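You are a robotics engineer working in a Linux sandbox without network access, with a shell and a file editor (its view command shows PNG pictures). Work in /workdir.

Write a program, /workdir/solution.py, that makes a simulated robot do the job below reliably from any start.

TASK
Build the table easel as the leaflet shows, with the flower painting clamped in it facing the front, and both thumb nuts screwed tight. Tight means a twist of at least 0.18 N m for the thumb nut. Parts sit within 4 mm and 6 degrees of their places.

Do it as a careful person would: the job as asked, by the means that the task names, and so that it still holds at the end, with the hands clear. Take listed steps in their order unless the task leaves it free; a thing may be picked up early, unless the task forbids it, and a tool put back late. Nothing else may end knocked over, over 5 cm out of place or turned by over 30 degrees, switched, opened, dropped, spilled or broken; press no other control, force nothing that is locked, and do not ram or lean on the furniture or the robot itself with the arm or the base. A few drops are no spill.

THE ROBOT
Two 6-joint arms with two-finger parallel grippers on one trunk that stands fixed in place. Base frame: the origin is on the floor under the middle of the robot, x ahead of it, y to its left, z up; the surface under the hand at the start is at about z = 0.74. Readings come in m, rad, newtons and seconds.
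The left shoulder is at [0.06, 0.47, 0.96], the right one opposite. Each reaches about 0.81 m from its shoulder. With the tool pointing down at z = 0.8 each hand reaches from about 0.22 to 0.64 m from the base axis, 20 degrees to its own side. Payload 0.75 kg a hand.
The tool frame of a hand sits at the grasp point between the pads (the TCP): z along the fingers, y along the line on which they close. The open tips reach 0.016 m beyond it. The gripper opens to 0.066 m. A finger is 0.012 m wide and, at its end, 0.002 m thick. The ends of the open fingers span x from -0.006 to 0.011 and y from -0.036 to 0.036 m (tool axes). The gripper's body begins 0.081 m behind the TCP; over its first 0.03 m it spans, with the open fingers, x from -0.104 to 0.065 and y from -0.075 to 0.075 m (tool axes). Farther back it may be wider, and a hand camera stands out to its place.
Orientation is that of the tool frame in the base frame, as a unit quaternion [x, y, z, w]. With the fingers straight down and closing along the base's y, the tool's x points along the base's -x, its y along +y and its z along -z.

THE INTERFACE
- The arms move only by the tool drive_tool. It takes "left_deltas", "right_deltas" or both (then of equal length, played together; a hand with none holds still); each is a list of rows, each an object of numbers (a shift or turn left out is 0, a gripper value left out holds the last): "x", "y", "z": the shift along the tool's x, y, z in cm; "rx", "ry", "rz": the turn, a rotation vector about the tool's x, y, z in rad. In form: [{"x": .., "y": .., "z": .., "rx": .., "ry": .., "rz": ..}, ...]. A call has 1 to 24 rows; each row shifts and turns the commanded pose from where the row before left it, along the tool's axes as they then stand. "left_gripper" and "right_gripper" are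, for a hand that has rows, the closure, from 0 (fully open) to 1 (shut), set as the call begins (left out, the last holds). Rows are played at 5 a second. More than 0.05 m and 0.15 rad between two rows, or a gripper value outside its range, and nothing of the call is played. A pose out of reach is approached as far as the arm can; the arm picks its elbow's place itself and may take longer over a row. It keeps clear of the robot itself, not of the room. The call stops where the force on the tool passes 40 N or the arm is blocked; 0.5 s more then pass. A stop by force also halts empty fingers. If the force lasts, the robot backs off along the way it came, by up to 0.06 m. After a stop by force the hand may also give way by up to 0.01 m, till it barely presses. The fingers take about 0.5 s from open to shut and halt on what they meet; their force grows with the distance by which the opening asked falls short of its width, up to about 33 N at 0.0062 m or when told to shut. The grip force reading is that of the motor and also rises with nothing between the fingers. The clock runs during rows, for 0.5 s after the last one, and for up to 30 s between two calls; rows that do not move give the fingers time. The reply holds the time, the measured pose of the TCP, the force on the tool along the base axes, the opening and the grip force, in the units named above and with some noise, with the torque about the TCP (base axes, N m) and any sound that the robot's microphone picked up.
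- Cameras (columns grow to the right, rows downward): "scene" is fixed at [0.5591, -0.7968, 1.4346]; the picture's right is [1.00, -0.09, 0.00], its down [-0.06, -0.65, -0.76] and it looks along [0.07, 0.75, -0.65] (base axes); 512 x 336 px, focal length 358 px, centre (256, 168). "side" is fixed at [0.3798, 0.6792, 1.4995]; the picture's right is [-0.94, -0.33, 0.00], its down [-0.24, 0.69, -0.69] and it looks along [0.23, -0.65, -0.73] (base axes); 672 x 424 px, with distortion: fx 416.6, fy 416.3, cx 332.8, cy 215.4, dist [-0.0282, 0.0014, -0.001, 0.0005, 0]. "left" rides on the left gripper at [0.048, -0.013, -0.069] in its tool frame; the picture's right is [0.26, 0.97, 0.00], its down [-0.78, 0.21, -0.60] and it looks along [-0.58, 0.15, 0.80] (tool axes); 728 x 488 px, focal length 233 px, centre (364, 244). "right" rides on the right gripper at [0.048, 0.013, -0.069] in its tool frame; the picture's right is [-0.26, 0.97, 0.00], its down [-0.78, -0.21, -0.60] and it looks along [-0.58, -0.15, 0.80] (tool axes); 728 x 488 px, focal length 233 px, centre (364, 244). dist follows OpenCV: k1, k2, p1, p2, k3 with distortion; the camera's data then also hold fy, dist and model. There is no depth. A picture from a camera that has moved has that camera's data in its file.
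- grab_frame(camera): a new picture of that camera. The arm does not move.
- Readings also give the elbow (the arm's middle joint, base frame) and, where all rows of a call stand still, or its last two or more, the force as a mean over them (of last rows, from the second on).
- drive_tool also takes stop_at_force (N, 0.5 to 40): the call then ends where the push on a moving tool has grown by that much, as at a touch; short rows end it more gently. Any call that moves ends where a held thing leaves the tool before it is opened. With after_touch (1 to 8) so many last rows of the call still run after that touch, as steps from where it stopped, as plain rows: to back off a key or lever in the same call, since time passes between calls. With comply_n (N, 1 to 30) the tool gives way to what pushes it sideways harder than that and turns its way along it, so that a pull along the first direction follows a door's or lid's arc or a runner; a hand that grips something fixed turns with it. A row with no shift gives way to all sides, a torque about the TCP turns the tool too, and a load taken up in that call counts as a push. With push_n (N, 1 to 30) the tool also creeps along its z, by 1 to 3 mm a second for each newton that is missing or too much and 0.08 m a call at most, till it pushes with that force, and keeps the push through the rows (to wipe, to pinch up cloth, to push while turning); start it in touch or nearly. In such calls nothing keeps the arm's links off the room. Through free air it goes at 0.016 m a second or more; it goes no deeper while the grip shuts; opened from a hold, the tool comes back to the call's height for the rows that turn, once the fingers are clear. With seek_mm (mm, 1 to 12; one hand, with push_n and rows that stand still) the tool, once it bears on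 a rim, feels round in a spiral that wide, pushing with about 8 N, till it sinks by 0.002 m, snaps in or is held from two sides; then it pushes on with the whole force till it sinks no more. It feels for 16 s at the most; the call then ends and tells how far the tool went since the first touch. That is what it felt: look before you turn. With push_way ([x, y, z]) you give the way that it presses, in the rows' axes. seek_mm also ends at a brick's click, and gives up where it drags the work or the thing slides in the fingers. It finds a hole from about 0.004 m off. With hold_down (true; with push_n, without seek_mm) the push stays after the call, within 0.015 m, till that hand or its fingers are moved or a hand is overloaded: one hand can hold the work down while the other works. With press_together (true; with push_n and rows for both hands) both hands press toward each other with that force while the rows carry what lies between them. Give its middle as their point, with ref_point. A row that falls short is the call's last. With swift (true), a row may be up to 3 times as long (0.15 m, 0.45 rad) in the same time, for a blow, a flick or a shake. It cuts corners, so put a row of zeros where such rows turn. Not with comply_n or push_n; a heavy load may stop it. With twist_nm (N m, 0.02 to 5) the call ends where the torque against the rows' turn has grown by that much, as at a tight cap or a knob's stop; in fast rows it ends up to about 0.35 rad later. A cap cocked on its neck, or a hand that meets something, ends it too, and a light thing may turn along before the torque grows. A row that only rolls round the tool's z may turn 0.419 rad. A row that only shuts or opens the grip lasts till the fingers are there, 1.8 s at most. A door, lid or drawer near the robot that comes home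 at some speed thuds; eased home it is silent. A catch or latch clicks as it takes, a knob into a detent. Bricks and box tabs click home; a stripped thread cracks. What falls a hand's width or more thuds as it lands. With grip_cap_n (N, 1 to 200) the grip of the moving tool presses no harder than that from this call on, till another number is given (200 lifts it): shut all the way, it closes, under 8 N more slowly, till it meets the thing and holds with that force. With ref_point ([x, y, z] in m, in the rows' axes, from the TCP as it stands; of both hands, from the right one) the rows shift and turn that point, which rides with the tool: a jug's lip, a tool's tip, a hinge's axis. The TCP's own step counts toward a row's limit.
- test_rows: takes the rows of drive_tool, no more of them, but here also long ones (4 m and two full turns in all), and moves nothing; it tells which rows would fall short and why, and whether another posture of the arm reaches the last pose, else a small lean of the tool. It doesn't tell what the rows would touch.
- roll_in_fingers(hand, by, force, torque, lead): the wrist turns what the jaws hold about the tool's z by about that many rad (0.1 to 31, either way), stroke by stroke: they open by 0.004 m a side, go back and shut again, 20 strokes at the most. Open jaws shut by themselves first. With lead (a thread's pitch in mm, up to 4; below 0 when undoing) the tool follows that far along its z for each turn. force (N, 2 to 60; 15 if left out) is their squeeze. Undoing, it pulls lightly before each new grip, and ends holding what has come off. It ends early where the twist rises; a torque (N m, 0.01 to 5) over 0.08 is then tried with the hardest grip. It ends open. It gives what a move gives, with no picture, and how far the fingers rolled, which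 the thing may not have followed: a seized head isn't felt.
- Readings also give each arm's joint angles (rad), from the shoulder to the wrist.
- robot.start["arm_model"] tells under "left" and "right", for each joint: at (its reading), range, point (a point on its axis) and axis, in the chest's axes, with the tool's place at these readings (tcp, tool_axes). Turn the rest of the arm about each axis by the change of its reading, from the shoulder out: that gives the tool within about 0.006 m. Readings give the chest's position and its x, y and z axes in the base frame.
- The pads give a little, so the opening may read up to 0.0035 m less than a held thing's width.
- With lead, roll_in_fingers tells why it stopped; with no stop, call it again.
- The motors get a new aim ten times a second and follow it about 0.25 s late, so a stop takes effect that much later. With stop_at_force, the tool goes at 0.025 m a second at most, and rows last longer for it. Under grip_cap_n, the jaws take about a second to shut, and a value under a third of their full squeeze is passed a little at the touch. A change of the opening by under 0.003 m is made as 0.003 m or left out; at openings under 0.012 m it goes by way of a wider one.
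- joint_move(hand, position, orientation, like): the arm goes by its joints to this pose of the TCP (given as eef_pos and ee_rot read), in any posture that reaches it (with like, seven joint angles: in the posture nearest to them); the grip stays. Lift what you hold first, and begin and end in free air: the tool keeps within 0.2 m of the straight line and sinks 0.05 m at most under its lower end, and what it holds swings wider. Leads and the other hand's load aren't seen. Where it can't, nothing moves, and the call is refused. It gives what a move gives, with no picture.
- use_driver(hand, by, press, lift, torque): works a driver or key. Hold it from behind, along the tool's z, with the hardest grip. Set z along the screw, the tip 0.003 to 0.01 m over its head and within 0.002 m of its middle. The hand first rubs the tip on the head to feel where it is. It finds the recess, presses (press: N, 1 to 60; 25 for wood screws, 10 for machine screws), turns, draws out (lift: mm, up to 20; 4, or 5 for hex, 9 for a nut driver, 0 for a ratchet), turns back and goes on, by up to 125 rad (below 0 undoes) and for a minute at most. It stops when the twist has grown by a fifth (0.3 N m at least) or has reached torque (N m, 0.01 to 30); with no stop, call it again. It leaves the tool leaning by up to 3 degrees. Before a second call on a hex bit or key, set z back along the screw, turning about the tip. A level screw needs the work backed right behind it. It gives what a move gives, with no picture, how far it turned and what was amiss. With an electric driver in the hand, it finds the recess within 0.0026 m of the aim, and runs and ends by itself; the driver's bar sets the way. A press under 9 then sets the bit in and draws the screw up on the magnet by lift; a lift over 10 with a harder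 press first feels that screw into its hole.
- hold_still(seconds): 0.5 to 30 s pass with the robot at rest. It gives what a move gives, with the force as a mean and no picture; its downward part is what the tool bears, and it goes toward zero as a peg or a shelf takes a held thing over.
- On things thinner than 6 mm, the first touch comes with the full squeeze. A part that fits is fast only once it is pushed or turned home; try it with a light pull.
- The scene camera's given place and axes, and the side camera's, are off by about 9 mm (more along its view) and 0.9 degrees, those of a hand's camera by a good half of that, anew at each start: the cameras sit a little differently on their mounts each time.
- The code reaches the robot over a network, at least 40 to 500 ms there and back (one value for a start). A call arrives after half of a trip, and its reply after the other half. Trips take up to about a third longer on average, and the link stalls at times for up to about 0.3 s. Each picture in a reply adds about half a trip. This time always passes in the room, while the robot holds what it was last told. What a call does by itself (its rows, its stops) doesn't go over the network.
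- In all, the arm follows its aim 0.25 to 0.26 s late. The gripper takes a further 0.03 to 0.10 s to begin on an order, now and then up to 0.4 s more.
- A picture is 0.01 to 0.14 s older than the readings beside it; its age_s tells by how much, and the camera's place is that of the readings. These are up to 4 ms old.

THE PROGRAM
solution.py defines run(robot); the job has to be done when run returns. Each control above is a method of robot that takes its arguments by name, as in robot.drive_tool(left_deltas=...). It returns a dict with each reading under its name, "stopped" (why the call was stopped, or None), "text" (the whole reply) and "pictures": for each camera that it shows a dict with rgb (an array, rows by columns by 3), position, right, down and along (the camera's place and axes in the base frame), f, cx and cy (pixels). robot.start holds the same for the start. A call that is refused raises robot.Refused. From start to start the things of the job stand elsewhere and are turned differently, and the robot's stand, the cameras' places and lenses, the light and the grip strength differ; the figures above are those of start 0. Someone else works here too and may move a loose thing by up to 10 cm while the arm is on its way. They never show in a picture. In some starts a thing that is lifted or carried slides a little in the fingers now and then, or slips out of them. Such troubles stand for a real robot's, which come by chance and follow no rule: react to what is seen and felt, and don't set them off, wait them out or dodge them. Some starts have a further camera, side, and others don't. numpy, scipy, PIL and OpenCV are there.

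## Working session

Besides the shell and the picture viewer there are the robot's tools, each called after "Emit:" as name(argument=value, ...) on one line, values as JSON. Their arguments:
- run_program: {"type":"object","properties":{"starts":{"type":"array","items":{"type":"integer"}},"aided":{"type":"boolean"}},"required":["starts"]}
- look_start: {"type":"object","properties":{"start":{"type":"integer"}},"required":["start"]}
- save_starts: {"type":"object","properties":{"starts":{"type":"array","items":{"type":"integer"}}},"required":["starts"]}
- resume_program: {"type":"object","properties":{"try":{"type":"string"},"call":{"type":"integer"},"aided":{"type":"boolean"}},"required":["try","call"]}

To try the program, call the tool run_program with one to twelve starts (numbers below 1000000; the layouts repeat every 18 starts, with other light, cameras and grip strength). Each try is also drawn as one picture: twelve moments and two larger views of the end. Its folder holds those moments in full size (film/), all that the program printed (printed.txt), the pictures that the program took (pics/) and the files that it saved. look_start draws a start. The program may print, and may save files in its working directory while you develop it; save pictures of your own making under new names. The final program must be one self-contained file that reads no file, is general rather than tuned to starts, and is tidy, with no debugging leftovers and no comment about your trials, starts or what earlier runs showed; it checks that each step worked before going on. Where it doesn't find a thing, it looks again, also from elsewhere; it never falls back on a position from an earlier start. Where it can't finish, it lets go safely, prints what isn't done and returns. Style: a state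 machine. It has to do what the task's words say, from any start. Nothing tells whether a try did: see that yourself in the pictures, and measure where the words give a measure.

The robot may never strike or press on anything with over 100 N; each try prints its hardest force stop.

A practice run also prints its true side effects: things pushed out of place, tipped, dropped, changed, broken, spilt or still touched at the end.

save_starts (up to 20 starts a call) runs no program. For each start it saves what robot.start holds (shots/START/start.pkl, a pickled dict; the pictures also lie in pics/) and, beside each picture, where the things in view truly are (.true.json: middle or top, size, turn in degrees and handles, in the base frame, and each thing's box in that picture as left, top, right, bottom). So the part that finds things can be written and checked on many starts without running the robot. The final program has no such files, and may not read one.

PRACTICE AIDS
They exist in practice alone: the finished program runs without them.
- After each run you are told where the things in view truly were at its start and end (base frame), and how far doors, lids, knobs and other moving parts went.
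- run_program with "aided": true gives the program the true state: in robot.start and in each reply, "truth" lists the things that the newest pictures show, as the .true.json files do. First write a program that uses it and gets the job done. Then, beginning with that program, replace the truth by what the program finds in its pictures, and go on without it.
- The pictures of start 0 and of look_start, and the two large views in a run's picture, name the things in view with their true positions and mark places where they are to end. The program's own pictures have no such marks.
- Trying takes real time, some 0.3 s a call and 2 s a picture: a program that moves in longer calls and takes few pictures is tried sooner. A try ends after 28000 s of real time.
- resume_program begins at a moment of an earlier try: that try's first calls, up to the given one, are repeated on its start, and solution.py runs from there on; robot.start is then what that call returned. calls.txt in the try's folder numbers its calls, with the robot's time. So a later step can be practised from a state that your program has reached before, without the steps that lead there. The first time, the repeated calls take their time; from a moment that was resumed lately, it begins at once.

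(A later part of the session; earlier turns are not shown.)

```bash
cd /workdir && cat src/c_kin.py src/e_arm.py
```

```text
# ---------------------------------------------------------------- an arm's kinematics

def about(axis, angle):
    """Rotation matrices about a coordinate axis for an array of angles."""
    i, j = (axis + 1) % 3, (axis + 2) % 3
    R = np.zeros(np.shape(angle) + (3, 3))
    R[..., axis, axis] = 1
    R[..., i, i] = R[..., j, j] = np.cos(angle)
    R[..., j, i] = np.sin(angle)
    R[..., i, j] = -np.sin(angle)
    return R


class Chain:
    """Waist, shoulder, elbow, forearm roll, wrist pitch and wrist roll, as the robot's arm model gives them."""

    USED = [0, 1, 3, 4, 5, 6]

    def __init__(self, model, chest):
        at, limits, point, axis = (np.array(model[k])[self.USED] for k in ('at', 'range', 'point', 'axis'))
        tool = np.array(model['tool_axes']).T
        upper, fore = point[2] - point[1], point[4] - point[2]
        self.shoulder = point[1] + chest
        self.upper, self.fore, self.hand = norm(upper), norm(fore), norm(model['tcp'] - point[4])
        self.sign = np.sign([axis[0, 2], 1, 1, axis[3] @ fore, 1, axis[5] @ tool[:, 2]])
        self.low, self.high = np.sort(limits * self.sign[:, None]).T + np.outer([1, -1], [5, 1.5, 2, 9, 6, 7]) * DEG
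        self.low[2], self.low[4] = 0.5, 12 * DEG
        self.crook = np.arctan2(upper[:2] @ unit(fore[:2]), upper[2]) - at[1]
        self.flange = np.eye(3)
        self.flange = np.round(self.tool(at * self.sign)[:3, :3].T @ tool)

    def joints(self, q):
        """The places of the elbow and the wrist, and the forearm's axes."""
        waist = about(2, q[..., 0])
        forearm = waist @ about(1, q[..., 1] + q[..., 2])
        elbow = self.shoulder + self.upper * (waist @ about(1, q[..., 1] + self.crook))[..., 2]
        return elbow, elbow + self.fore * forearm[..., 2], forearm

    def tool(self, q):
        _, wrist, forearm = self.joints(q)
        T = np.zeros(q.shape[:-1] + (4, 4))
        T[..., :3, :3] = forearm @ about(2, q[..., 3]) @ about(1, q[..., 4]) @ about(2, q[..., 5]) @ self.flange
        T[..., :3, 3], T[..., 3, 3] = wrist + self.hand * T[..., :3, 2], 1
        return T

    def jacobian(self, q, point):
        """How a point that rides on the tool shifts and turns with each joint."""
        elbow, wrist, forearm = self.joints(q)
        axes = np.array([Z, forearm[:, 1], forearm[:, 1], forearm[:, 2], forearm @ about(2, q[3])[:, 1],
                         self.tool(q)[:3, 2]])
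        centres = np.array([self.shoulder, self.shoulder, elbow, wrist, wrist, wrist])
        return np.vstack([np.cross(axes, point - centres).T, axes.T])

    def solve(self, T):
        """Joint angles for tool poses, and how far inside their limits they lie (below 0: out of reach)."""
        w = T[..., :3, 3] - self.hand * T[..., :3, 2] - self.shoulder
        span = np.linalg.norm(w, axis=-1)
        cosine = (span ** 2 - self.upper ** 2 - self.fore ** 2) / (2 * self.upper * self.fore)
        bend = np.arccos(np.clip(cosine, -1, 1))
        lean = np.arctan2(np.hypot(w[..., 0], w[..., 1]), w[..., 2])
        lean = lean - np.arctan2(self.fore * np.sin(bend), self.upper + self.fore * np.cos(bend))
        waist = np.arctan2(w[..., 1], w[..., 0])
        R = about(1, -lean - bend) @ about(2, -waist) @ T[..., :3, :3] @ self.flange.T
        q = np.stack([waist, lean - self.crook, bend + self.crook, np.arctan2(R[..., 1, 2], R[..., 0, 2]),
                      np.arccos(np.clip(R[..., 2, 2], -1, 1)), np.arctan2(R[..., 2, 1], -R[..., 2, 0])], axis=-1)
        return q, np.minimum(q - self.low, self.high - q).min(-1)


# ---------------------------------------------------------------- the arms

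class Trouble(Exception):
    """A step did not work; the text says what was seen."""


def finger_shape(side):
    tip = [(x, y, 15.95) for x in (-1.23, 8.54) for y in (-0.08, 1.8)]
    wedge = tip + [(-17.8, 4.5, -30), (-17.8, 14, -30), (17.7, 3.6, -30), (17.7, 21.9, -30)]
    root = [(x, y, z) for z, xs, ys in ((-22, (-15, 17), (2.5, 21)), (-36, (-21, 31), (3, 27)),
                                        (-58, (-27, 37), (3, 29)), (-76, (-20, 28), (0, 28))) for x in xs for y in ys]
    return Shape([Solid(np.array(wedge) * [1, side, 1], BLACK), Solid(np.array(root) * [1, side, 1], BLACK, False)])


def balls(*groups):
    """Rows of (x, y, z, radius) in metres from groups of (xs, ys, zs, radius) in mm."""
    return np.array([(x, y, z, r) for xs, ys, zs, r in groups for x in xs for y in ys for z in zs]) * MM


FINGERS = {side: finger_shape(side) for side in (-1, 1)}
HOUSING = Shape([Solid([(a, b, c) for a in x for b in y for c in z], BLACK, False) for x, y, z in (
    ((-20, 27), (-75, 75), (-100, -76)), ((-36, 25), (-30, 30), (-230, -100)), ((-106, -20), (-22, 22), (-130, -88)),
    ((27, 65), (-26, 26), (-88, -70)))])
FINGER_BALLS = balls(((-0.5, 3.7, 8), (1.2,), (14.6,), 1.4), ((-2, 3.5, 8.5), (2.8,), (9,), 2.3),
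                     ((-3.5, 3, 8.5), (4.7,), (1,), 3.4), ((-6, 2, 9), (7,), (-8,), 4.8),
                     ((-8, 1, 10), (9.5,), (-19,), 6.4), ((-11, 2, 15), (13,), (-31,), 9),
                     ((-13, 5, 23), (15,), (-46,), 12), ((-13, 5, 22), (15,), (-64,), 13))
HOUSING_BALLS = balls(((-7, 14), (-62, -37, -12, 12, 37, 62), (-88,), 15), ((-8,), (-15, 15), (-117,), 28),
                      ((-86, -60), (-6, 6), (-109,), 24), ((36, 54), (-15, 15), (-79,), 13),
                      ((0,), (0,), (-160, -200), 42))
FURNITURE = [Body('the robot', Shape([box((-300, 205), (-650, 650), (0, 840))]), np.eye(4))]
JERK = np.array([0.07, 0.09, 0.11, 0.13, 0.12, 0.14]) * DEG
SUBSETS = [np.flatnonzero([n >> j & 1 for j in range(6)]) for n in range(1, 64)]
FULL_OPENING = 66 * MM


class Lead:
    """How far the aim must lead the joints so that they move, learnt on the way by a Kalman filter.

    The state is the skew between the commanded and the read frame, the sag under weight, the play, and a local rest.
    """

    SKEW, SAG, PLAY, LOCAL = slice(0, 6), slice(6, 12), slice(12, 18), slice(18, 24)

    def __init__(self, chain, q):
        self.chain = chain
        play = np.array([0.26, 0.64, 0.38, 0.14, 0.13, 0.28])
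        self.x = np.r_[np.zeros(6), 0, 1.3, 1.2, 5, 3, 0, play, np.zeros(6)] * DEG
        self.doubt = np.diag(np.r_[np.zeros(6), 0, 0.3, 0.5, 1.5, 2, 0, 0.04 + 0.1 * play, np.zeros(6)] * DEG) ** 2
        self.restart(q)
        self.learn(q, np.zeros(6), -self.joints(q, 0), np.full(6, True), 0.6 * self.x[self.PLAY])

    def restart(self, q):
        """The aim has been set anew to about where the tool is."""
        self.centre, self.x[self.SKEW] = pose(self.chain.tool(q)[:3, 3]), 0
        self.doubt[self.SKEW] = self.doubt[:, self.SKEW] = 0
        self.doubt[self.SKEW, self.SKEW] = np.diag(np.repeat([7, 1], 3) * UNITS) ** 2

    def levers(self, q):
        elbow, wrist, _ = self.chain.joints(q)
        middles = (wrist + self.chain.tool(q)[:3, 3]) / 2, (elbow + wrist) / 2, (self.chain.shoulder + elbow) / 2
        masses = [1, 1, 1, 1, 1, 1], [0, 0.7, 0.7, 0, 0, 0], [0, 0.8, 0, 0, 0, 0]
        return sum(self.chain.jacobian(q, middle)[2] * mass for middle, mass in zip(middles, masses))

    def joints(self, q, way):
        return self.levers(q) * self.x[self.SAG] + way * self.x[self.PLAY] + self.x[self.LOCAL]

    def aim(self, q, way):
        return nudged(self.centre, self.x[self.SKEW]) @ inv(self.centre) @ self.chain.tool(q + self.joints(q, way))

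    def age(self, travel):
        keep = np.ones(24)
        keep[self.LOCAL] = np.exp(-travel / 0.6)
        noise = np.r_[np.repeat([0.1, 0.01], 3) * UNITS, np.zeros(12),
                      np.sqrt(0.04 ** 2 + 0.15 ** 2 * (1 - keep[self.LOCAL] ** 2)) * DEG]
        self.x, self.doubt = self.x * keep, self.doubt * np.outer(keep, keep) + np.diag(noise ** 2)

    def learn(self, q, way, short, which, noise=JERK):
        """Some joints, on their way, stopped short of q."""
        H = np.c_[np.linalg.inv(self.chain.jacobian(q, self.centre[:3, 3])), np.diag(self.levers(q)), np.diag(way),
                  np.eye(6)][which]
        gain = self.doubt @ H.T @ np.linalg.inv(H @ self.doubt @ H.T + np.diag(1.3 * noise[which]) ** 2)
        self.x, self.doubt = self.x + gain @ short[which], self.doubt - gain @ H @ self.doubt


class Arm:
    """One arm in true joint angles q: the readings plus the offsets that calibration finds."""

    def __init__(self, side, robot, world):
        start = robot.start
        self.side, self.robot, self.world, self.other = side, robot, world, None
        self.chain = Chain(start['arm_model'][side], np.array(start['chest position']))
        self.offset, self.gain = np.zeros(6), np.ones(3)
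        self.given_mount = self.mount = inv(self.read_pose(start)) @ camera_pose(start['pictures'][side])
        self.lens = View(start['pictures'][side], np.eye(4), self.gain)
        self.held = self.grip = self.span = None
        self.claim = []  # joint angles that this arm is about to pass through
        self.read(start)
        self.aim, self.asked = self.read_pose(start), self.opening
        self.lead = Lead(self.chain, self.reading)

    def read_pose(self, reply):
        return pose(reply[self.side + '_eef_pos'], Rotation.from_quat(reply[self.side + '_ee_rot']).as_matrix())

    def read(self, reply):
        self.reading = self.chain.solve(self.read_pose(reply))[0]
        self.time, self.opening = reply['time_s'], reply[self.side + '_opening']
        self.force, self.torque = (np.array(reply[self.side + k]) for k in ('_wrist_force', '_wrist_torque'))
        if self.held:
            self.held.T = self.T @ self.grip

    @property
    def q(self):
        return self.reading + self.offset

    @property
    def T(self):
        return self.chain.tool(self.q)

    def hold(self, body):
        self.span = self.span if body is self.held else self.opening
        self.held, self.grip = body, body and inv(self.T) @ body.T

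    def gripper(self, T):
        fingers = [Body('finger', FINGERS[s], T @ pose(s * Y * self.opening / 2)) for s in (-1, 1)]
        return fingers + [Body('housing', HOUSING, T)]

    def view(self):
        view = View(self.robot.grab_frame(camera=self.side)['pictures'][self.side], self.T @ self.mount, self.gain)
        view.riders, view.others = self.gripper(inv(self.mount))[:2], self.other.gripper(self.other.T)
        view.reading, view.arm = self.reading, self
        return view

    # ---- moving

    def send(self, aims, **options):
        """Play poses as rows. Says whether all were played."""
        rows = []
        for T in aims:
            step = inv(self.aim) @ T
            shift, spin = step[:3, 3], rotvec(step[:3, :3])
            count = int(max(norm(shift) / 0.048, norm(spin) / 0.145)) + 1
            for k in range(count):
                row = np.r_[100 * shift @ rot(spin * k / count), spin] / count
                rows.append(dict(zip(('x', 'y', 'z', 'rx', 'ry', 'rz'), map(float, row))))
            self.aim = T
        options[self.side + '_gripper'] = float(np.clip(1 - self.asked / FULL_OPENING, 0, 1))
        for k in range(0, len(rows), 24):
            reply = self.robot.drive_tool(**{self.side + '_deltas': rows[k:k + 24]}, **options)
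            self.read(reply)
            self.other.read(reply)
            self.halt = reply['stopped'] or next((key for key in reply if 'out of reach' in key), None)
            if self.halt:
                self.aim = self.read_pose(reply)
                self.lead.restart(self.reading)
            if self.held and self.opening < 0.6 * self.span:
                raise Trouble(f'the {self.held.name} has left the fingers')
            if self.halt:
                return False
        return True

    def follow(self, path, free=True, ease=True, wait=0, **options):
        """After some rows' wait, go through joint angles, a row each, and end with the aim eased back into the play."""
        path = np.vstack([self.q, path]) - self.offset
        steps = np.diff(path, axis=0)
        ways = np.where(np.abs(steps) > 1e-5, np.sign(steps), 0)
        self.lead.age(np.abs(steps).sum(0).max())
        aims = [self.lead.aim(q, way) for q, way in zip(path[1:], ways)]
        aims += aims[-1:] * min(len(aims), 2) + [self.lead.aim(path[-1], ways[-1] / 2)] * ease
        if not self.send([self.aim] * wait + aims, **options):
            return False
        short, last = path[-1] - self.reading, steps[-2:].sum(0)
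        steady = (ways[-1] != 0) & ((last * ways[-1] > 0.3 * DEG) | (len(steps) == 1))
        stuck = (short * ways[-1] > 0.7 * np.abs(last)) * ways[-1] * 0.1 * DEG
        self.lesson = path[-1], ways[-1], np.clip(short + stuck, -1.5 * DEG, 1.5 * DEG), steady
        if free:
            self.lead.learn(*self.lesson)
        return True

    def straight(self, A, B, step=10 * MM, pivot=None):
        """Joint angles along the straight way from pose A to pose B, or None where some are out of reach."""
        frame = pose(A[:3, 3] if pivot is None else pivot)
        d = gap(B @ inv(A) @ frame, frame)
        count = int(max(norm(d[:3]) / step, norm(d[3:]) * 0.15 / step)) + 1
        path, margin = self.chain.solve(np.array([nudged(frame, d * k / count) @ inv(frame) @ A
                                                  for k in range(count + 1)]))
        fair = margin[1:].min() > min(margin[0], 0) - 0.06 and np.abs(np.diff(path, axis=0)).max() < 1.0
        return path[1:] if fair else None

    def slide(self, goal, step=10 * MM, free=True, pivot=None, **options):
        path = self.straight(self.T, goal, step, pivot)
        if path is None:
            raise Trouble(f'the {self.side} arm cannot reach along a straight way')
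        return self.follow(path, free, **options)

    def settle(self, goal, within=(1.0, 1.0), frame=None, tries=6, free=True):
        """Bring the tool to goal, judged at a frame that rides on it, moving only the joints that help."""
        frame = goal if frame is None else frame
        weigh = np.kron(np.eye(2), frame[:3, :3].T) / (np.repeat(within, 6 // len(within)) * UNITS)[:, None]
        for left in range(tries, -1, -1):
            now = self.T @ inv(goal) @ frame
            error = weigh @ gap(frame, now)
            if norm(error) < 1 or not left:
                return norm(error) < 1
            J, best = weigh @ self.chain.jacobian(self.q, now[:3, 3]), (np.inf, None)
            for joints in SUBSETS:
                A, step = J[:, joints], np.zeros(6)
                step[joints] = np.linalg.solve(A.T @ A + np.eye(len(joints)) * 30, A.T @ error)
                cost = norm(error - J @ step) ** 2 + 0.5 * np.sum((A * JERK[joints]) ** 2)
                if cost < best[0] and np.abs(step[joints]).min() > 0.03 * DEG:
                    best = cost, step
            if best[1] is None or not self.follow([self.q + best[1]], free):
                return False

    def set_jaws(self, opening, rows=3, **options):
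        self.asked = opening
        return self.send([self.aim] * rows, **options)

    # ---- keeping clear

    def bulk(self, Q, opening=None, load=True):
        """Balls that fill the hand, the forearm and the load at joint angles Q: centres, radii."""
        half = (self.opening if opening is None else opening) / 2
        parts = [HOUSING_BALLS] + [(FINGER_BALLS + [0, half, 0, 0]) * [1, s, 1, 1] for s in (-1, 1)]
        if self.held and load:
            points = apply(self.grip, self.held.shape.hull)
            parts.append(np.c_[points, np.full(len(points), 1 * MM)])
        parts, T = np.vstack(parts), self.chain.tool(Q)
        elbow, wrist, _ = self.chain.joints(Q)
        forearm = wrist[:, None] + np.linspace(0.15, 1, 7)[:, None] * (elbow - wrist)[:, None]
        hand = parts[:, :3] @ T[:, :3, :3].transpose(0, 2, 1) + T[:, None, :3, 3]
        return np.concatenate([hand, forearm], axis=1), np.r_[parts[:, 3], np.full(7, 38 * MM)]

    def clearance(self, Q, opening=None, ignore=(), load=True, other=True, enough=30 * MM):
        """For each row of joint angles the least distance to anything known, up to enough."""
        centres, radii = self.bulk(np.atleast_2d(Q), opening, load)
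        radii = np.broadcast_to(radii, centres.shape[:2])
        least = np.minimum(centres[..., 2] - radii - TABLE_Z, enough)
        for body in self.world.known() + FURNITURE:
            if body is not self.held and body not in ignore:
                local = apply(inv(body.T), centres)
                near = np.maximum(body.shape.low - local, local - body.shape.high).max(-1) - radii < least
                least[near] = np.minimum(least[near], body.shape.distance(local[near]) - radii[near])
        if other:
            theirs, sizes = self.other.bulk(np.array([self.other.q, *self.other.claim]), load=False)
            theirs, sizes = np.vstack(theirs[:, sizes > 4 * MM]), np.tile(sizes[sizes > 4 * MM], len(theirs))
            near = np.maximum(theirs.min(0) - centres, centres - theirs.max(0)).max(-1) < 0.13
            apart = (cdist(centres[near], theirs) - sizes).min(1) - radii[near]
            least[near] = np.minimum(least[near], apart - 10 * MM)
        return least.min(1)

    def between(self, a, b, step):
        """Joint angles from a to b (b included), so close that nothing on the hand moves over step at a time."""
        count = int(norm((b - a) * [0.6, 0.6, 0.45, 0.25, 0.28, 0.14]) / step) + 1
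        return a + np.linspace(0, 1, count + 1)[1:, None] * (b - a)

    def route(self, goal, room=18 * MM):
        """Corners of a way in joint angles that keeps room from everything but near its ends, or None."""
        start, dice = self.q, np.random.default_rng(1)
        ends = np.array([start, goal])
        tight, places = np.minimum(self.clearance(ends) - 1 * MM, room), self.chain.tool(ends)

        def free(a, b):
            Q = self.between(a, b, 12 * MM)
            away = cdist(self.chain.tool(Q)[:, :3, 3], places[:, :3, 3])
            return np.all(self.clearance(Q, enough=room) >= np.minimum((tight + 0.15 * away).min(1), room) - 1e-6)

        if free(start, goal):
            return [goal]
        trees = [[[start]], [[goal]]]
        for attempt in range(160):
            mine, theirs = trees[attempt % 2], trees[1 - attempt % 2]
            way = mine[0 if attempt < 12 else dice.integers(len(mine))]
            T = self.chain.tool(way[-1])
            inward = unit((self.chain.shoulder - T[:3, 3]) * [1, 1, 0])
            weights = dice.random(3) ** 2 if attempt > 3 else np.array([1, 0.3 * (attempt // 2), 0.3])
            shift = (0.04 + 0.14 * dice.random()) * unit(weights @ [Z, -T[:3, 2], inward])
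            q, margin = self.chain.solve(nudged(T, np.r_[shift, dice.normal(size=3) * 0.004 * attempt]))
            if attempt > 20 and dice.random() < 0.4:
                q, margin = way[-1] + dice.random() * (theirs[0][0] - way[-1]) * (dice.random(6) < 0.5), 1
            if margin > 0 and free(way[-1], q):
                mine.append(way + [q])
                for rest in sorted(theirs, key=lambda w: norm(w[-1] - q))[:3]:
                    if free(q, rest[-1]):
                        corners = (mine[-1] + rest[::-1])[::1 if attempt % 2 == 0 else -1]
                        for k in range(len(corners) - 2, 0, -1):
                            if free(corners[k - 1], corners[k + 1]):
                                del corners[k]
                        return corners[1:]
        return None

    def travel(self, goal, corners=None):
        """Go to joint angles by a free way, easing in and out at its corners."""
        corners = corners or self.route(goal)
        if corners is None:
            raise Trouble(f'the {self.side} arm finds no free way')
        path = []
        for a, b in zip([self.q] + corners, corners):
            count = len(self.between(a, b, (22 if self.held else 32) * MM)) + 2
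            speed = np.minimum(np.minimum(np.arange(count) + 1, count - np.arange(count)), 3)
            path.extend(a + (np.cumsum(speed) / speed.sum())[:, None] * (b - a))
        if not self.follow(path):
            raise Trouble(f'the {self.side} arm was stopped on its way: {self.halt}')
```

```bash
cd /workdir && cat src/f_parts.py src/k_place.py
```

```text
# ---------------------------------------------------------------- the kit (mm; x to the back, y to the left, z up)

SPAN = 60  # from the easel's middle to each upright


def slotted(x, half_length, z, hole, middle=0):
    """A bar along y with a rectangular hole for each upright."""
    near, far = max(x[0], middle - hole[0]), middle + hole[0]
    inner, outer = SPAN - hole[1], SPAN + hole[1]
    sides = [box(part, (-half_length, half_length), z) for part in ((x[0], near), (far, x[1])) if part[0] < part[1]]
    return sides + [box((near, far), y, z) for y in ((-half_length, -outer), (-inner, inner), (outer, half_length))]


BASE = Shape([box((-75, 65), (-100, 100), (0, 21))] + slotted((-20, 20), 100, (21, 51), (7.15, 11.15)))
UPRIGHT = Shape([stack([(0, 5.2, 9.2), (3, 7, 11), (225.3, 7, 11), (232, 3.6, 7.5)]),
                 rod([(232, 2.8), (253.5, 2.8), (255, 1.6)], STEEL),
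                 rod([(-7.02, 2.9), (7.02, 2.9)], HOLE, (0, 67), axis=0)])
PIN = Shape([rod([(0, 1.5), (2.5, 2.6), (18, 2.6)], STEEL), rod([(18, 6.5), (32.4, 6.5), (34, 5.3)], RED)], 0.5 * MM)
LEDGE = Shape(slotted((-33, 18), 105, (0, 14), (7.45, 11.45)) + slotted((-6, 18), 105, (14, 26), (7.45, 11.45))
              + [box((-33, -24.5), (-105, 105), (14, 26))])
PAINTING = Shape([box((-7.5, 7.5), (-85, 85), (0, 120), WHITE)])
CLAMP = Shape(slotted((-33, 18), 83, (6, 18), (7.4, 11.4)) + slotted((-5.8, 18), 83, (0, 6), (7.4, 11.4))
              + [box((-33, -28.2), (-83, 83), (0, 6))])
RAIL = Shape([box((-11, 11), (-83, 83), (0, 14))]
             + [rod([(-0.02, 3.3), (14.02, 3.3)], HOLE, (0, s * SPAN)) for s in (-1, 1)])
NUT = Shape([rod([(0, 12.7), (1.5, 14.3), (14.3, 14.3), (17, 11.7)], KNOB, sides=32)], 0.5 * MM)
UPRIGHT_BOARD = Shape([box((-100, 100), (-140, 140), (0, 8), BOARD), box((-85, -45), (25, 135), (8, 28))]
                      + [box((-15, 95), (y - 5, y + 5), (8, 16)) for y in (-70, 90)])
RAIL_BOARD = Shape([box((-122, 122), (-115, 115), (0, 8), BOARD)]
                   + [box((x - 4, x + 4), (y - 8, y + 8), (8, 26)) for x in (92.5, 117.5) for y in (-60, 60)])
IN_HOLDER = pose(np.array([105, 0, 8]) * MM)  # the painting on the rail board

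FLAT, ON_FRONT, ON_SIDE, OVERTURNED = np.eye(4), turn(Y, np.pi / 2), turn(X, np.pi / 2), turn(Y, np.pi)


def spins(count):
    return [turn(Z, 2 * np.pi * k / count) for k in range(count)]


def grips(points, closing, width, middle=0, axis=1):
    """Places for the fingers; one is the poorer the farther it lies from the middle of the part's long axis."""
    return [(point, closing, width, abs(point[axis] - middle) / 60) for point in points]


class Fit:
    """How a part goes home, in mm.

    Short of home by way it is clear of everything, at mouth it must be within gate of its line, and once it is depth
    farther in it is guided. The hand's aim may lead it by push. It cannot be pushed farther than to seat.
    """

    def __init__(self, way, mouth, depth, gate, push, seat=0):
        self.way, self.mouth, self.depth, self.gate, self.push = np.array([way, mouth, depth, gate, push]) * MM
        self.seat = seat * MM


class Part(Body):
    """A thing of the job: what it looks like, how it can lie, where it can be held and which turns leave it alike.

    Once built it sits on a side of the easel, still out from home, and twisted by one of those turns.
    A loose part may be sure (just seen from nearby), lodged (stuck on its way home) or lost (last is where it was).
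    """

    def __init__(self, name, shape, material, rests, grips=(), alike=spins(1), fit=None):
        super().__init__(name, shape)
        self.material, self.rests, self.grips, self.alike = material, rests, grips, np.array(alike)
        self.halves = 1 if shape in (RAIL, PAINTING) else 2
        self.fit, self.built, self.side, self.out, self.twist = fit, False, 0, 0.0, np.eye(4)
        self.play = (0.2, 0.2, 0.2, 0.3, 0.3, 0.5) if shape is UPRIGHT else (0.7, 0.7, 0.7, 1, 1, 0.7)
        self.sure, self.lodged, self.last = False, False, None

    def lose(self):
        self.last = self.last if self.T is None else self.middle()
        self.T, self.built, self.sure, self.lodged = None, False, False, False

    def radius(self):
        return norm(self.shape.high - self.shape.low) / 2


class World:
    def __init__(self):
        self.base = Part('base', BASE, WOOD, [FLAT], grips([(0, y, 38) for y in (-84, -35, 0, 35, 84)], X, 40))
        self.boards = [Part('upright board', UPRIGHT_BOARD, BOARD, [FLAT]),
                       Part('rail board', RAIL_BOARD, BOARD, [FLAT])]
        holds = [hold for closing, width in ((Y, 22), (X, 14))
                 for hold in grips([(0, 0, z) for z in (110, 130, 150, 170)], closing, width, 120, 2)]
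        self.uprights = [Part('upright', UPRIGHT, WOOD, [ON_FRONT, ON_SIDE], holds, spins(2), Fit(43.5, 43.5, 5, 1.6, 12))
                         for _ in range(2)]
        self.pins = [Part('stop pin', PIN, RED, [ON_FRONT, FLAT, OVERTURNED], grips([(0, 0, 27)], Y, 13), spins(36),
                          Fit(18, 18, 3, 1.2, 3)) for _ in range(2)]
        holds = grips([(-7.5, y, 14) for y in (-92, -84, 0, 84, 92)], X, 51)
        self.ledge = Part('ledge', LEDGE, WOOD, [FLAT], holds, fit=Fit(181.5, 158.5, 8, 2.5, 8))
        holds = grips([(0, y, 105) for y in (0, 25, -25, 78, -78)], X, 15)
        self.painting = Part('painting', PAINTING, WHITE, [FLAT], holds, fit=Fit(12, 12, 4, 2.0, 5))
        holds = grips([(-7.5, y, 11) for y in range(-75, 76, 15)], X, 51)
        self.clamp = Part('clamp', CLAMP, WOOD, [FLAT], holds, fit=Fit(53.5, 30.5, 8, 2.5, 8))
        holds = grips([(0, y, 10) for y in range(-75, 76, 15)], X, 22)
        self.rail = Part('head rail', RAIL, WOOD, [FLAT], holds, spins(2), Fit(23, 23, 4, 1.3, 6))
        self.nuts = [Part('thumb nut', NUT, KNOB, [FLAT, OVERTURNED, ON_FRONT], grips([(0, 0, 11)], Y, 28.4), spins(36),
                          Fit(9, 9, 1, 1.2, 3, seat=6.2)) for _ in range(2)]
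        self.parts = [self.base, self.painting, self.boards[0], self.ledge, self.clamp, *self.uprights, self.rail,
                      self.boards[1], *self.pins, *self.nuts]
        self.home = None  # the base's pose at the start

    def worktop(self):
        """Corners of the part of the table that the kit takes up."""
        return np.vstack([apply(self.home, BASE.corners)] + [b.corners() for b in self.boards if b.T is not None])

    def easel(self):
        return [self.base] + [p for p in self.parts if p.built]

    def rebuild(self):
        """Put the built parts where the base's pose says."""
        for part in sorted(self.easel()[1:], key=lambda p: p not in self.uprights):
            part.T = None if self.base.T is None else self.place(part, part.side, part.out) @ part.twist

    def easel_slacks(self, doubt, unsure=None):
        """The easel may shift on the table, and each built part has a little play in its place."""
        base, easel = self.base, self.easel()
        flat = pose([*base.T[:2, 3], TABLE_Z], about(2, heading(base.T[:3, 0])))
        slacks = [Slack(easel, (2 * doubt, 2 * doubt, 1.5, 0.3, 0.3, doubt), anchor=flat)]
        for part in easel[1:]:
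            play = (1.5, 1.5, 5, 2, 2, 2) if part is unsure else part.play
            home = self.place(part, part.side, part.out) @ part.twist
            slacks.append(Slack([part], play, part.T @ inv(part.twist), home))
        return slacks

    def known(self):
        return [p for p in self.parts if p.T is not None]

    def overlaps(self, part):
        """Whether the part's middle lies within another thing."""
        return any(p.shape.distance(apply(inv(p.T), [part.middle()]))[0] < -1 * MM
                   for p in self.known() if p is not part)

    def room(self, part, T):
        """The least distance from a part at pose T to the loose things."""
        return min((min(p.shape.distance(apply(inv(p.T) @ T, part.shape.hull)).min(),
                        part.shape.distance(apply(inv(T) @ p.T, p.shape.hull)).min())
                    for p in self.known() if p is not part and not p.built), default=1.0)

    def floor(self, points, but):
        """The height of what lies under some points."""
        above = points.mean(0) + 10 * Z
        below = [p for p in self.known() if p is not but and p.T[2, 3] < TABLE_Z + 0.04]
        return max(TABLE_Z, above[2] - cast(below, above, unit(points - above))[0].min())

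    def lay(self, part, xy, R):
        """Set a part's pose to rest, turned by R, with its middle over xy."""
        part.T = pose(R=R)
        part.T = shifted(part.T, np.r_[xy, 0] - part.middle())
        long = np.linalg.svd(part.shape.corners - part.shape.corners.mean(0))[2][0]
        line = part.middle() + np.linspace(-0.4, 0.4, 41)[:, None] * (R @ long) * np.ptp(part.shape.corners @ long)
        floor = TABLE_Z if part is self.base or part in self.boards else self.floor(line, part)
        part.T = shifted(part.T, Z * (floor - part.corners()[:, 2].min()))

    def between_uprights(self, height):
        """The frame midway between the uprights, so many mm above their feet."""
        a, b = sorted((apply(u.T, Z * height * MM) for u in self.uprights), key=lambda p: p @ self.base.T[:3, 1])
        y = unit(b - a)
        x = unit(np.cross(y, sum(u.T[:3, 2] for u in self.uprights)))
        return pose((a + b) / 2, np.column_stack([x, y, np.cross(x, y)]))

    def upright_at(self, side):
        """The pose of the built upright on one side (1 left, -1 right), with its x to the back."""
        T = max((u.T for u in self.uprights if u.built), key=lambda T: side * T[:3, 3] @ self.base.T[:3, 1])
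        return T @ turn(Z, np.pi * (T[:3, 0] @ self.base.T[:3, 0] < 0))

    def place(self, part, side, out=0.0):
        """A part's pose when it is still out (in m) short of home on its way in."""
        if part in self.uprights:
            return self.base.T @ pose(np.array([0, side * SPAN, 7.5]) * MM + Z * out)
        if part in self.pins:
            return self.upright_at(side) @ pose(np.array([11, 0, 67]) * MM - X * out, about(1, -np.pi / 2))
        if part in self.nuts:
            return self.upright_at(side) @ pose(Z * (246 * MM + out))
        if part is self.painting:
            high = out / MM  # it comes from the front, and its foot slides down the uprights into the channel
            back = 1.6 * ramp(high, 3, 9) - 2 * max(high - 19, 0) - 15.5
            return self.between_uprights(87.5 + high) @ pose(X * back * MM, about(1, -2.5 * DEG * ramp(high, 0, 8)))
        return self.between_uprights({self.ledge: 73.5, self.clamp: 201.5, self.rail: 232}[part] + out / MM)


# ---------------------------------------------------------------- states: from the table to the easel

class Placing(Hands):
    """States that work on self.part with self.arm; each names the state that follows."""

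    def way_in(self, part, side):
        """The part's poses from home to where it hovers, clear of everything."""
        length = part.out if part.lodged else part.fit.way + HOVER + 10 * MM
        return [self.world.place(part, side, out) for out in np.linspace(part.fit.seat, length, int(length / 0.02) + 2)]

    def mouths(self, part):
        """Where the part first meets the easel."""
        points = [(0, 0, 0)] if self.side else [(0, y * MM, 0) for y in (-SPAN, SPAN)]
        return apply(self.world.place(part, self.side, part.fit.mouth), points)

    def blindness(self, part):
        """A cost for ways on which the hand's own camera misses the mouths; chance varies the choice after trouble."""
        def cost(arm, tools):
            cameras = tools[:, :, -1] @ arm.mount
            local = (self.mouths(part) - cameras[..., None, :3, 3]) @ cameras[..., :3, :3]
            pixels, depth = arm.lens.project(local)
            unseen = 1 - np.mean(arm.lens.inside(pixels, 20) & (depth > 0), axis=-1)
            return 1.5 * unseen + 0.7 * self.troubles * self.dice.random((len(tools), 1))
        return cost

    def direct_plan(self, part):
        for leans in ((0,), (0, -4, 4, -8, 8, -12, 12, -16, 16)):
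            cost, best = plan(self.arms, part, self.way_in(part, self.side), leans, self.blindness(part))
            if cost < 5 or len(part.alike) > 2:
                break
        return cost, best

    def stopovers(self, part):
        """Places to put the part down, and about what it costs to bring it home from each."""
        places = resting_places(self.world, part, np.random.default_rng(self.troubles))
        return places, linking_costs(places, self.arms, part, self.way_in(part, self.side), False)

    def stopover_plan(self, part):
        """A plan to move the part to a place from which one grasp brings it home."""
        places, onward = self.stopovers(part)
        hither, best = linking_costs(places, self.arms, part, line(part.T, Z * LIFT, LIFT), True), (np.inf, None)
        for k in np.argsort(onward + hither)[:6]:
            if onward[k] + hither[k] < best[0] - 1:
                cost, option = plan(self.arms, part, line(places[k], Z * LIFT, LIFT))
                best = min(best, (cost + onward[k], option), key=lambda b: b[0])
        return best

    def spot(self):
        """Look at the part from nearby before going for it."""
        part, radius = self.part, self.part.radius()
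        self.park(self.arm.other)
        views = self.look_down(self.arm, part.middle(), 0.5 * radius, 0.12 + radius, 2, but=[part])
        part.last, before = part.middle(), part.T
        part.sure = search(part, views, self.world, around(part.last, 0.03), part.T, 0.5)
        log('spot', part.name, part.worth, part.sure and (part.middle() - part.last) / MM, part.sure and np.arccos(np.clip(part.T[:3, 2] @ before[:3, 2], -1, 1)) / DEG)  # dev
        snap('spot', views, self.world, 2, at=part.last, half=100 if radius < 0.05 else 200)  # dev
        self.views = views
        return 'choose'

    def take(self):
        arm, part = self.arm, self.part
        part.sure = False
        self.park(arm.other)
        self.reach(arm, part, self.grasp, (3, 2))
        self.shut(arm, part, self.grasp, grip_cap_n=10 if self.grasp.lean else 200)
        if part.lodged:
            home = self.world.place(part, self.side, part.out)
            self.twist = max(part.alike, key=lambda twist: np.trace(inv(home @ twist) @ part.T))
            part.lodged, self.engaged, self.second = False, True, False
            return 'insert'
        arm.slide(shifted(arm.T, Z * LIFT), 4 * MM)
        if self.grasp.lean:
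            arm.set_jaws(0, grip_cap_n=200)
            part.T = part.T @ self.grasp.T @ inv(self.grasp.seated)
            arm.hold(None)
            arm.hold(part)
        if len(part.alike) <= 2:
            self.find_in_fingers(arm, [arm.view()])
        return 'set_down' if self.stopover else 'carry'

    def set_down(self):
        """Put the held part where a new grasp can bring it home."""
        arm, part = self.arm, self.part
        held = Grasp(inv(arm.grip), arm.opening)
        places, onward = self.stopovers(part)
        for k in np.argsort(costs_at(places, arm, part, held) + np.minimum(onward, 20))[:40]:
            tools, costs = ways_to(arm, part, line(places[k], Z * LIFT, 10 * MM), [held.T])
            twist = roomiest(arm, part, held, tools[0], costs[0], False)[1]
            if twist is not None:
                break
        else:
            raise Trouble(f'there is no place to put the {part.name} down')
        log('set down', part.name, mm(places[k]), onward[k])  # dev
        self.park(arm.other)
        arm.travel(arm.chain.solve(tools[0, twist, -1])[0])
        goal = tools[0, twist, 0]
        arm.slide(shifted(goal, Z * 4 * MM), 5 * MM)
        arm.settle(shifted(goal, Z * 4 * MM), (2, 1.5))
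        arm.slide(shifted(goal, -Z * 1.5 * MM), 2 * MM, False)
        self.let_go(arm, part)
        return 'choose'

    def carry(self):
        arm, part, world = self.arm, self.part, self.world
        self.park(arm.other)
        view, before = arm.other.view(), world.base.T
        match = refit(world.base, [view], world, (4, 4, 2, 0.5, 0.5, 2), True) if shown(view, world.base, world) > 0.5 else 1
        log('glance', match, (world.base.T - before)[:3, 3] / MM)  # dev
        moved, world.base.T = norm((world.base.T - before)[:2, 3]) > 10 * MM, before
        if match < 0.4 or moved:
            self.note_easel(arm.other)
            self.park(arm.other)
        held = Grasp(inv(arm.grip), arm.opening)
        tools, costs = ways_to(arm, part, self.way_in(part, self.side), [held.T])
        cost, k = roomiest(arm, part, held, tools[0], (costs + self.blindness(part)(arm, tools))[0], False)
        if k is None:
            raise Trouble(f'the {part.name} cannot be brought home as it lies in the fingers')
        self.twist = part.alike[k]
        log('carry', cost, k, arm.chain.solve(tools[0, k, -1])[0] / DEG)  # dev
        arm.travel(arm.chain.solve(tools[0, k, -1])[0])
        arm.claim = list(arm.chain.solve(tools[0, k, ::2])[0])
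        mouth = min(self.mouths(part), key=lambda p: norm(p - arm.other.chain.shoulder))
        self.second = self.second_eye(arm, mouth, world.place(part, self.side)[:3, 2])
        arm.claim = []
        return 'align'

    def note_easel(self, arm):
        """Find the easel anew. If it has jumped, someone else has moved it, and its home has gone along."""
        step = self.find_easel(arm)
        if norm(self.world.base.T[:3, 3] - apply(inv(step), self.world.base.T[:3, 3])) > 20 * MM:
            self.world.home = step @ self.world.home

    def tool_for(self, out):
        return self.world.place(self.part, self.side, out) @ self.twist @ inv(self.arm.grip)

    def offset(self):
        """How far the held part is from home, in the axes of its place."""
        home = self.world.place(self.part, self.side) @ self.twist
        out = (self.part.T[:3, 3] - home[:3, 3]) @ home[:3, 2]
        there = self.world.place(self.part, self.side, out)
        d = gap(inv(there) @ self.part.T @ inv(self.twist), np.eye(4))
        d[2] = out
        return d

    def both_views(self):
        return [self.arm.view()] + ([self.arm.other.view()] if self.second else [])

    def see(self, doubt=1.0):
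        views = self.both_views()
        shares = self.watch(self.arm, views, doubt)
        log('see', self.offset() / UNITS, ' '.join('%s%d/%d' % (b.name[:2], 100 * s, n) for b, (s, n) in shares.items() if n), round(self.arm.opening / MM, 1))  # dev
        snap('see', views, self.world, 3, at=self.part.T[:3, 3] if self.side else self.mouths(self.part).mean(0), half=110 if self.side else 240)  # dev
        return self.offset()

    def advance(self, step, free=False):
        """One short step along the way in. The joints stay loaded, which keeps the next step true."""
        arm, before = self.arm, self.offset()[2]
        arm.follow([arm.chain.solve(self.tool_for(before - step))[0]], False, ease=False)
        if not arm.halt and (free or before - self.offset()[2] > 0.7 * step):
            arm.lead.learn(*arm.lesson)
        log('  in', round((before - step) / MM, 1), self.offset() / UNITS, self.arm.force)  # dev
        return self.offset()

    def align(self):
        hover = self.part.fit.way + HOVER
        self.see(2.0)
        for _ in range(3):
            self.arm.settle(self.tool_for(hover), (1.5, 1.5, 2, 1, 1, 1.5), self.world.place(self.part, self.side, hover))
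            if norm((self.offset() - self.see(1.5))[:3]) < 0.7 * MM:
                break
        return 'enter'

    def enter(self):
        """Run up to the mouth in short steps, and push on only if the run ends on the line."""
        fit, d, self.engaged = self.part.fit, self.offset(), True
        for run in range(12):
            for _ in range(30):
                if d[2] > fit.mouth + 1.7 * MM:
                    d = self.advance(np.clip((d[2] - fit.mouth) / 3, 2 * MM, 6 * MM), True)
            if norm(d[:2]) < fit.gate:
                push = 2 * MM
                for _ in range(int(fit.push / MM)):
                    before, d = d[2], self.advance(push)
                    push = min(push + 2 * MM * (before - d[2] < push / 2), fit.push)
                    if d[2] < fit.mouth - fit.depth - 0.5 * MM:
                        break
                if self.see()[2] < fit.mouth - fit.depth + 0.5 * MM:
                    return 'insert'
            self.arm.slide(self.tool_for(fit.mouth + HOVER + 2 * MM), free=False)
            d = self.see() if run % 3 == 2 else self.offset()
        raise Trouble(f'the {self.part.name} does not enter')

    def insert(self):
        fit, left = self.part.fit, self.offset()[2] - self.part.fit.seat
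        push, stalls, seen = 3 * MM, 0, left
        for _ in range(150):
            before, left = left, self.advance(min(push, left + 3 * MM))[2] - fit.seat
            stalls = stalls + 1 if before - left < 0.4 * MM and (push >= fit.push or left < 2 * MM) else 0
            push = min(push + 2 * MM, fit.push if before - left < push / 2 else min(fit.push, 6 * MM))
            if seen - left > 13 * fit.depth or seen > 6 * MM > left or stalls == 2 and left > 2 * MM:
                seen = left = self.see()[2] - fit.seat
            if left < -1 * MM or stalls > 2:
                break
        self.arm.follow([self.arm.q], False)
        if left > 3 * MM:
            raise Trouble(f'the {self.part.name} sticks {left / MM:.0f} mm short of its place')
        return 'release'

    def release(self):
        self.let_go(self.arm, self.part)
        return 'check'

    def check(self):
        """See whether the part has come home, has lodged on its way, or is gone."""
        part, world, self.engaged = self.part, self.world, False
        part.built, part.side, part.twist, part.out = True, self.side, self.twist, part.fit.seat
        world.rebuild()

        def home():
            return match > 0.45 and np.all(np.abs(error - [0, 0, part.fit.seat / MM, 0, 0, 0]) < [3, 3, 2.5, 4, 4, 4])

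        views = self.both_views()
        match, error = self.locate(part, views)
        snap('check', views, world, 3, at=part.middle(), half=110 if self.side else 240)  # dev
        if not home():
            world.rebuild()
            views, results = self.face(part), []
            for part.out in np.arange(part.fit.seat, part.fit.mouth + 1 * MM, 5 * MM):
                world.rebuild()
                results.append((*self.locate(part, views), part.T))
                if results[-1][0] > 0.7:
                    break
            match, error, part.T = max(results, key=lambda r: r[0])
            part.out = part.fit.seat
            snap('recheck', views, world, 2)  # dev
        if home():
            self.steps.pop(0)
            self.troubles, self.lost = 0, 0
        elif match > 0.45:
            part.built, part.lodged, part.sure, part.out = False, True, True, max(error[2] * MM, part.fit.seat + 1 * MM)
        else:
            part.lose()
        self.park(self.arm.other)
        self.park(self.arm)
        if not home():
            raise Trouble(f'the {part.name} is not in its place')
        return 'choose'

    def face(self, part):
        """Views of a built part from the front left and the front right."""
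        views, front = [], -self.world.base.T[:3, 0]
        for arm in sorted(self.arms, key=lambda arm: arm is not self.arm):
            self.park(arm.other)
            aside = self.world.base.T[:3, 1] * np.sign(arm.chain.shoulder[1])
            toward = front + 0.6 * aside + Z * (0.1 if part in self.world.pins else 0.6)
            spot = part.middle() + 0.008 * front
            views.append(self.look(arm, spot, 0.14 + part.radius(), toward, 0.4, but=[part], floor=TABLE_Z + 0.06))
        if not any(views):
            raise Trouble(f'no camera gets a view of the {part.name}')
        return [view for view in views if view]
```

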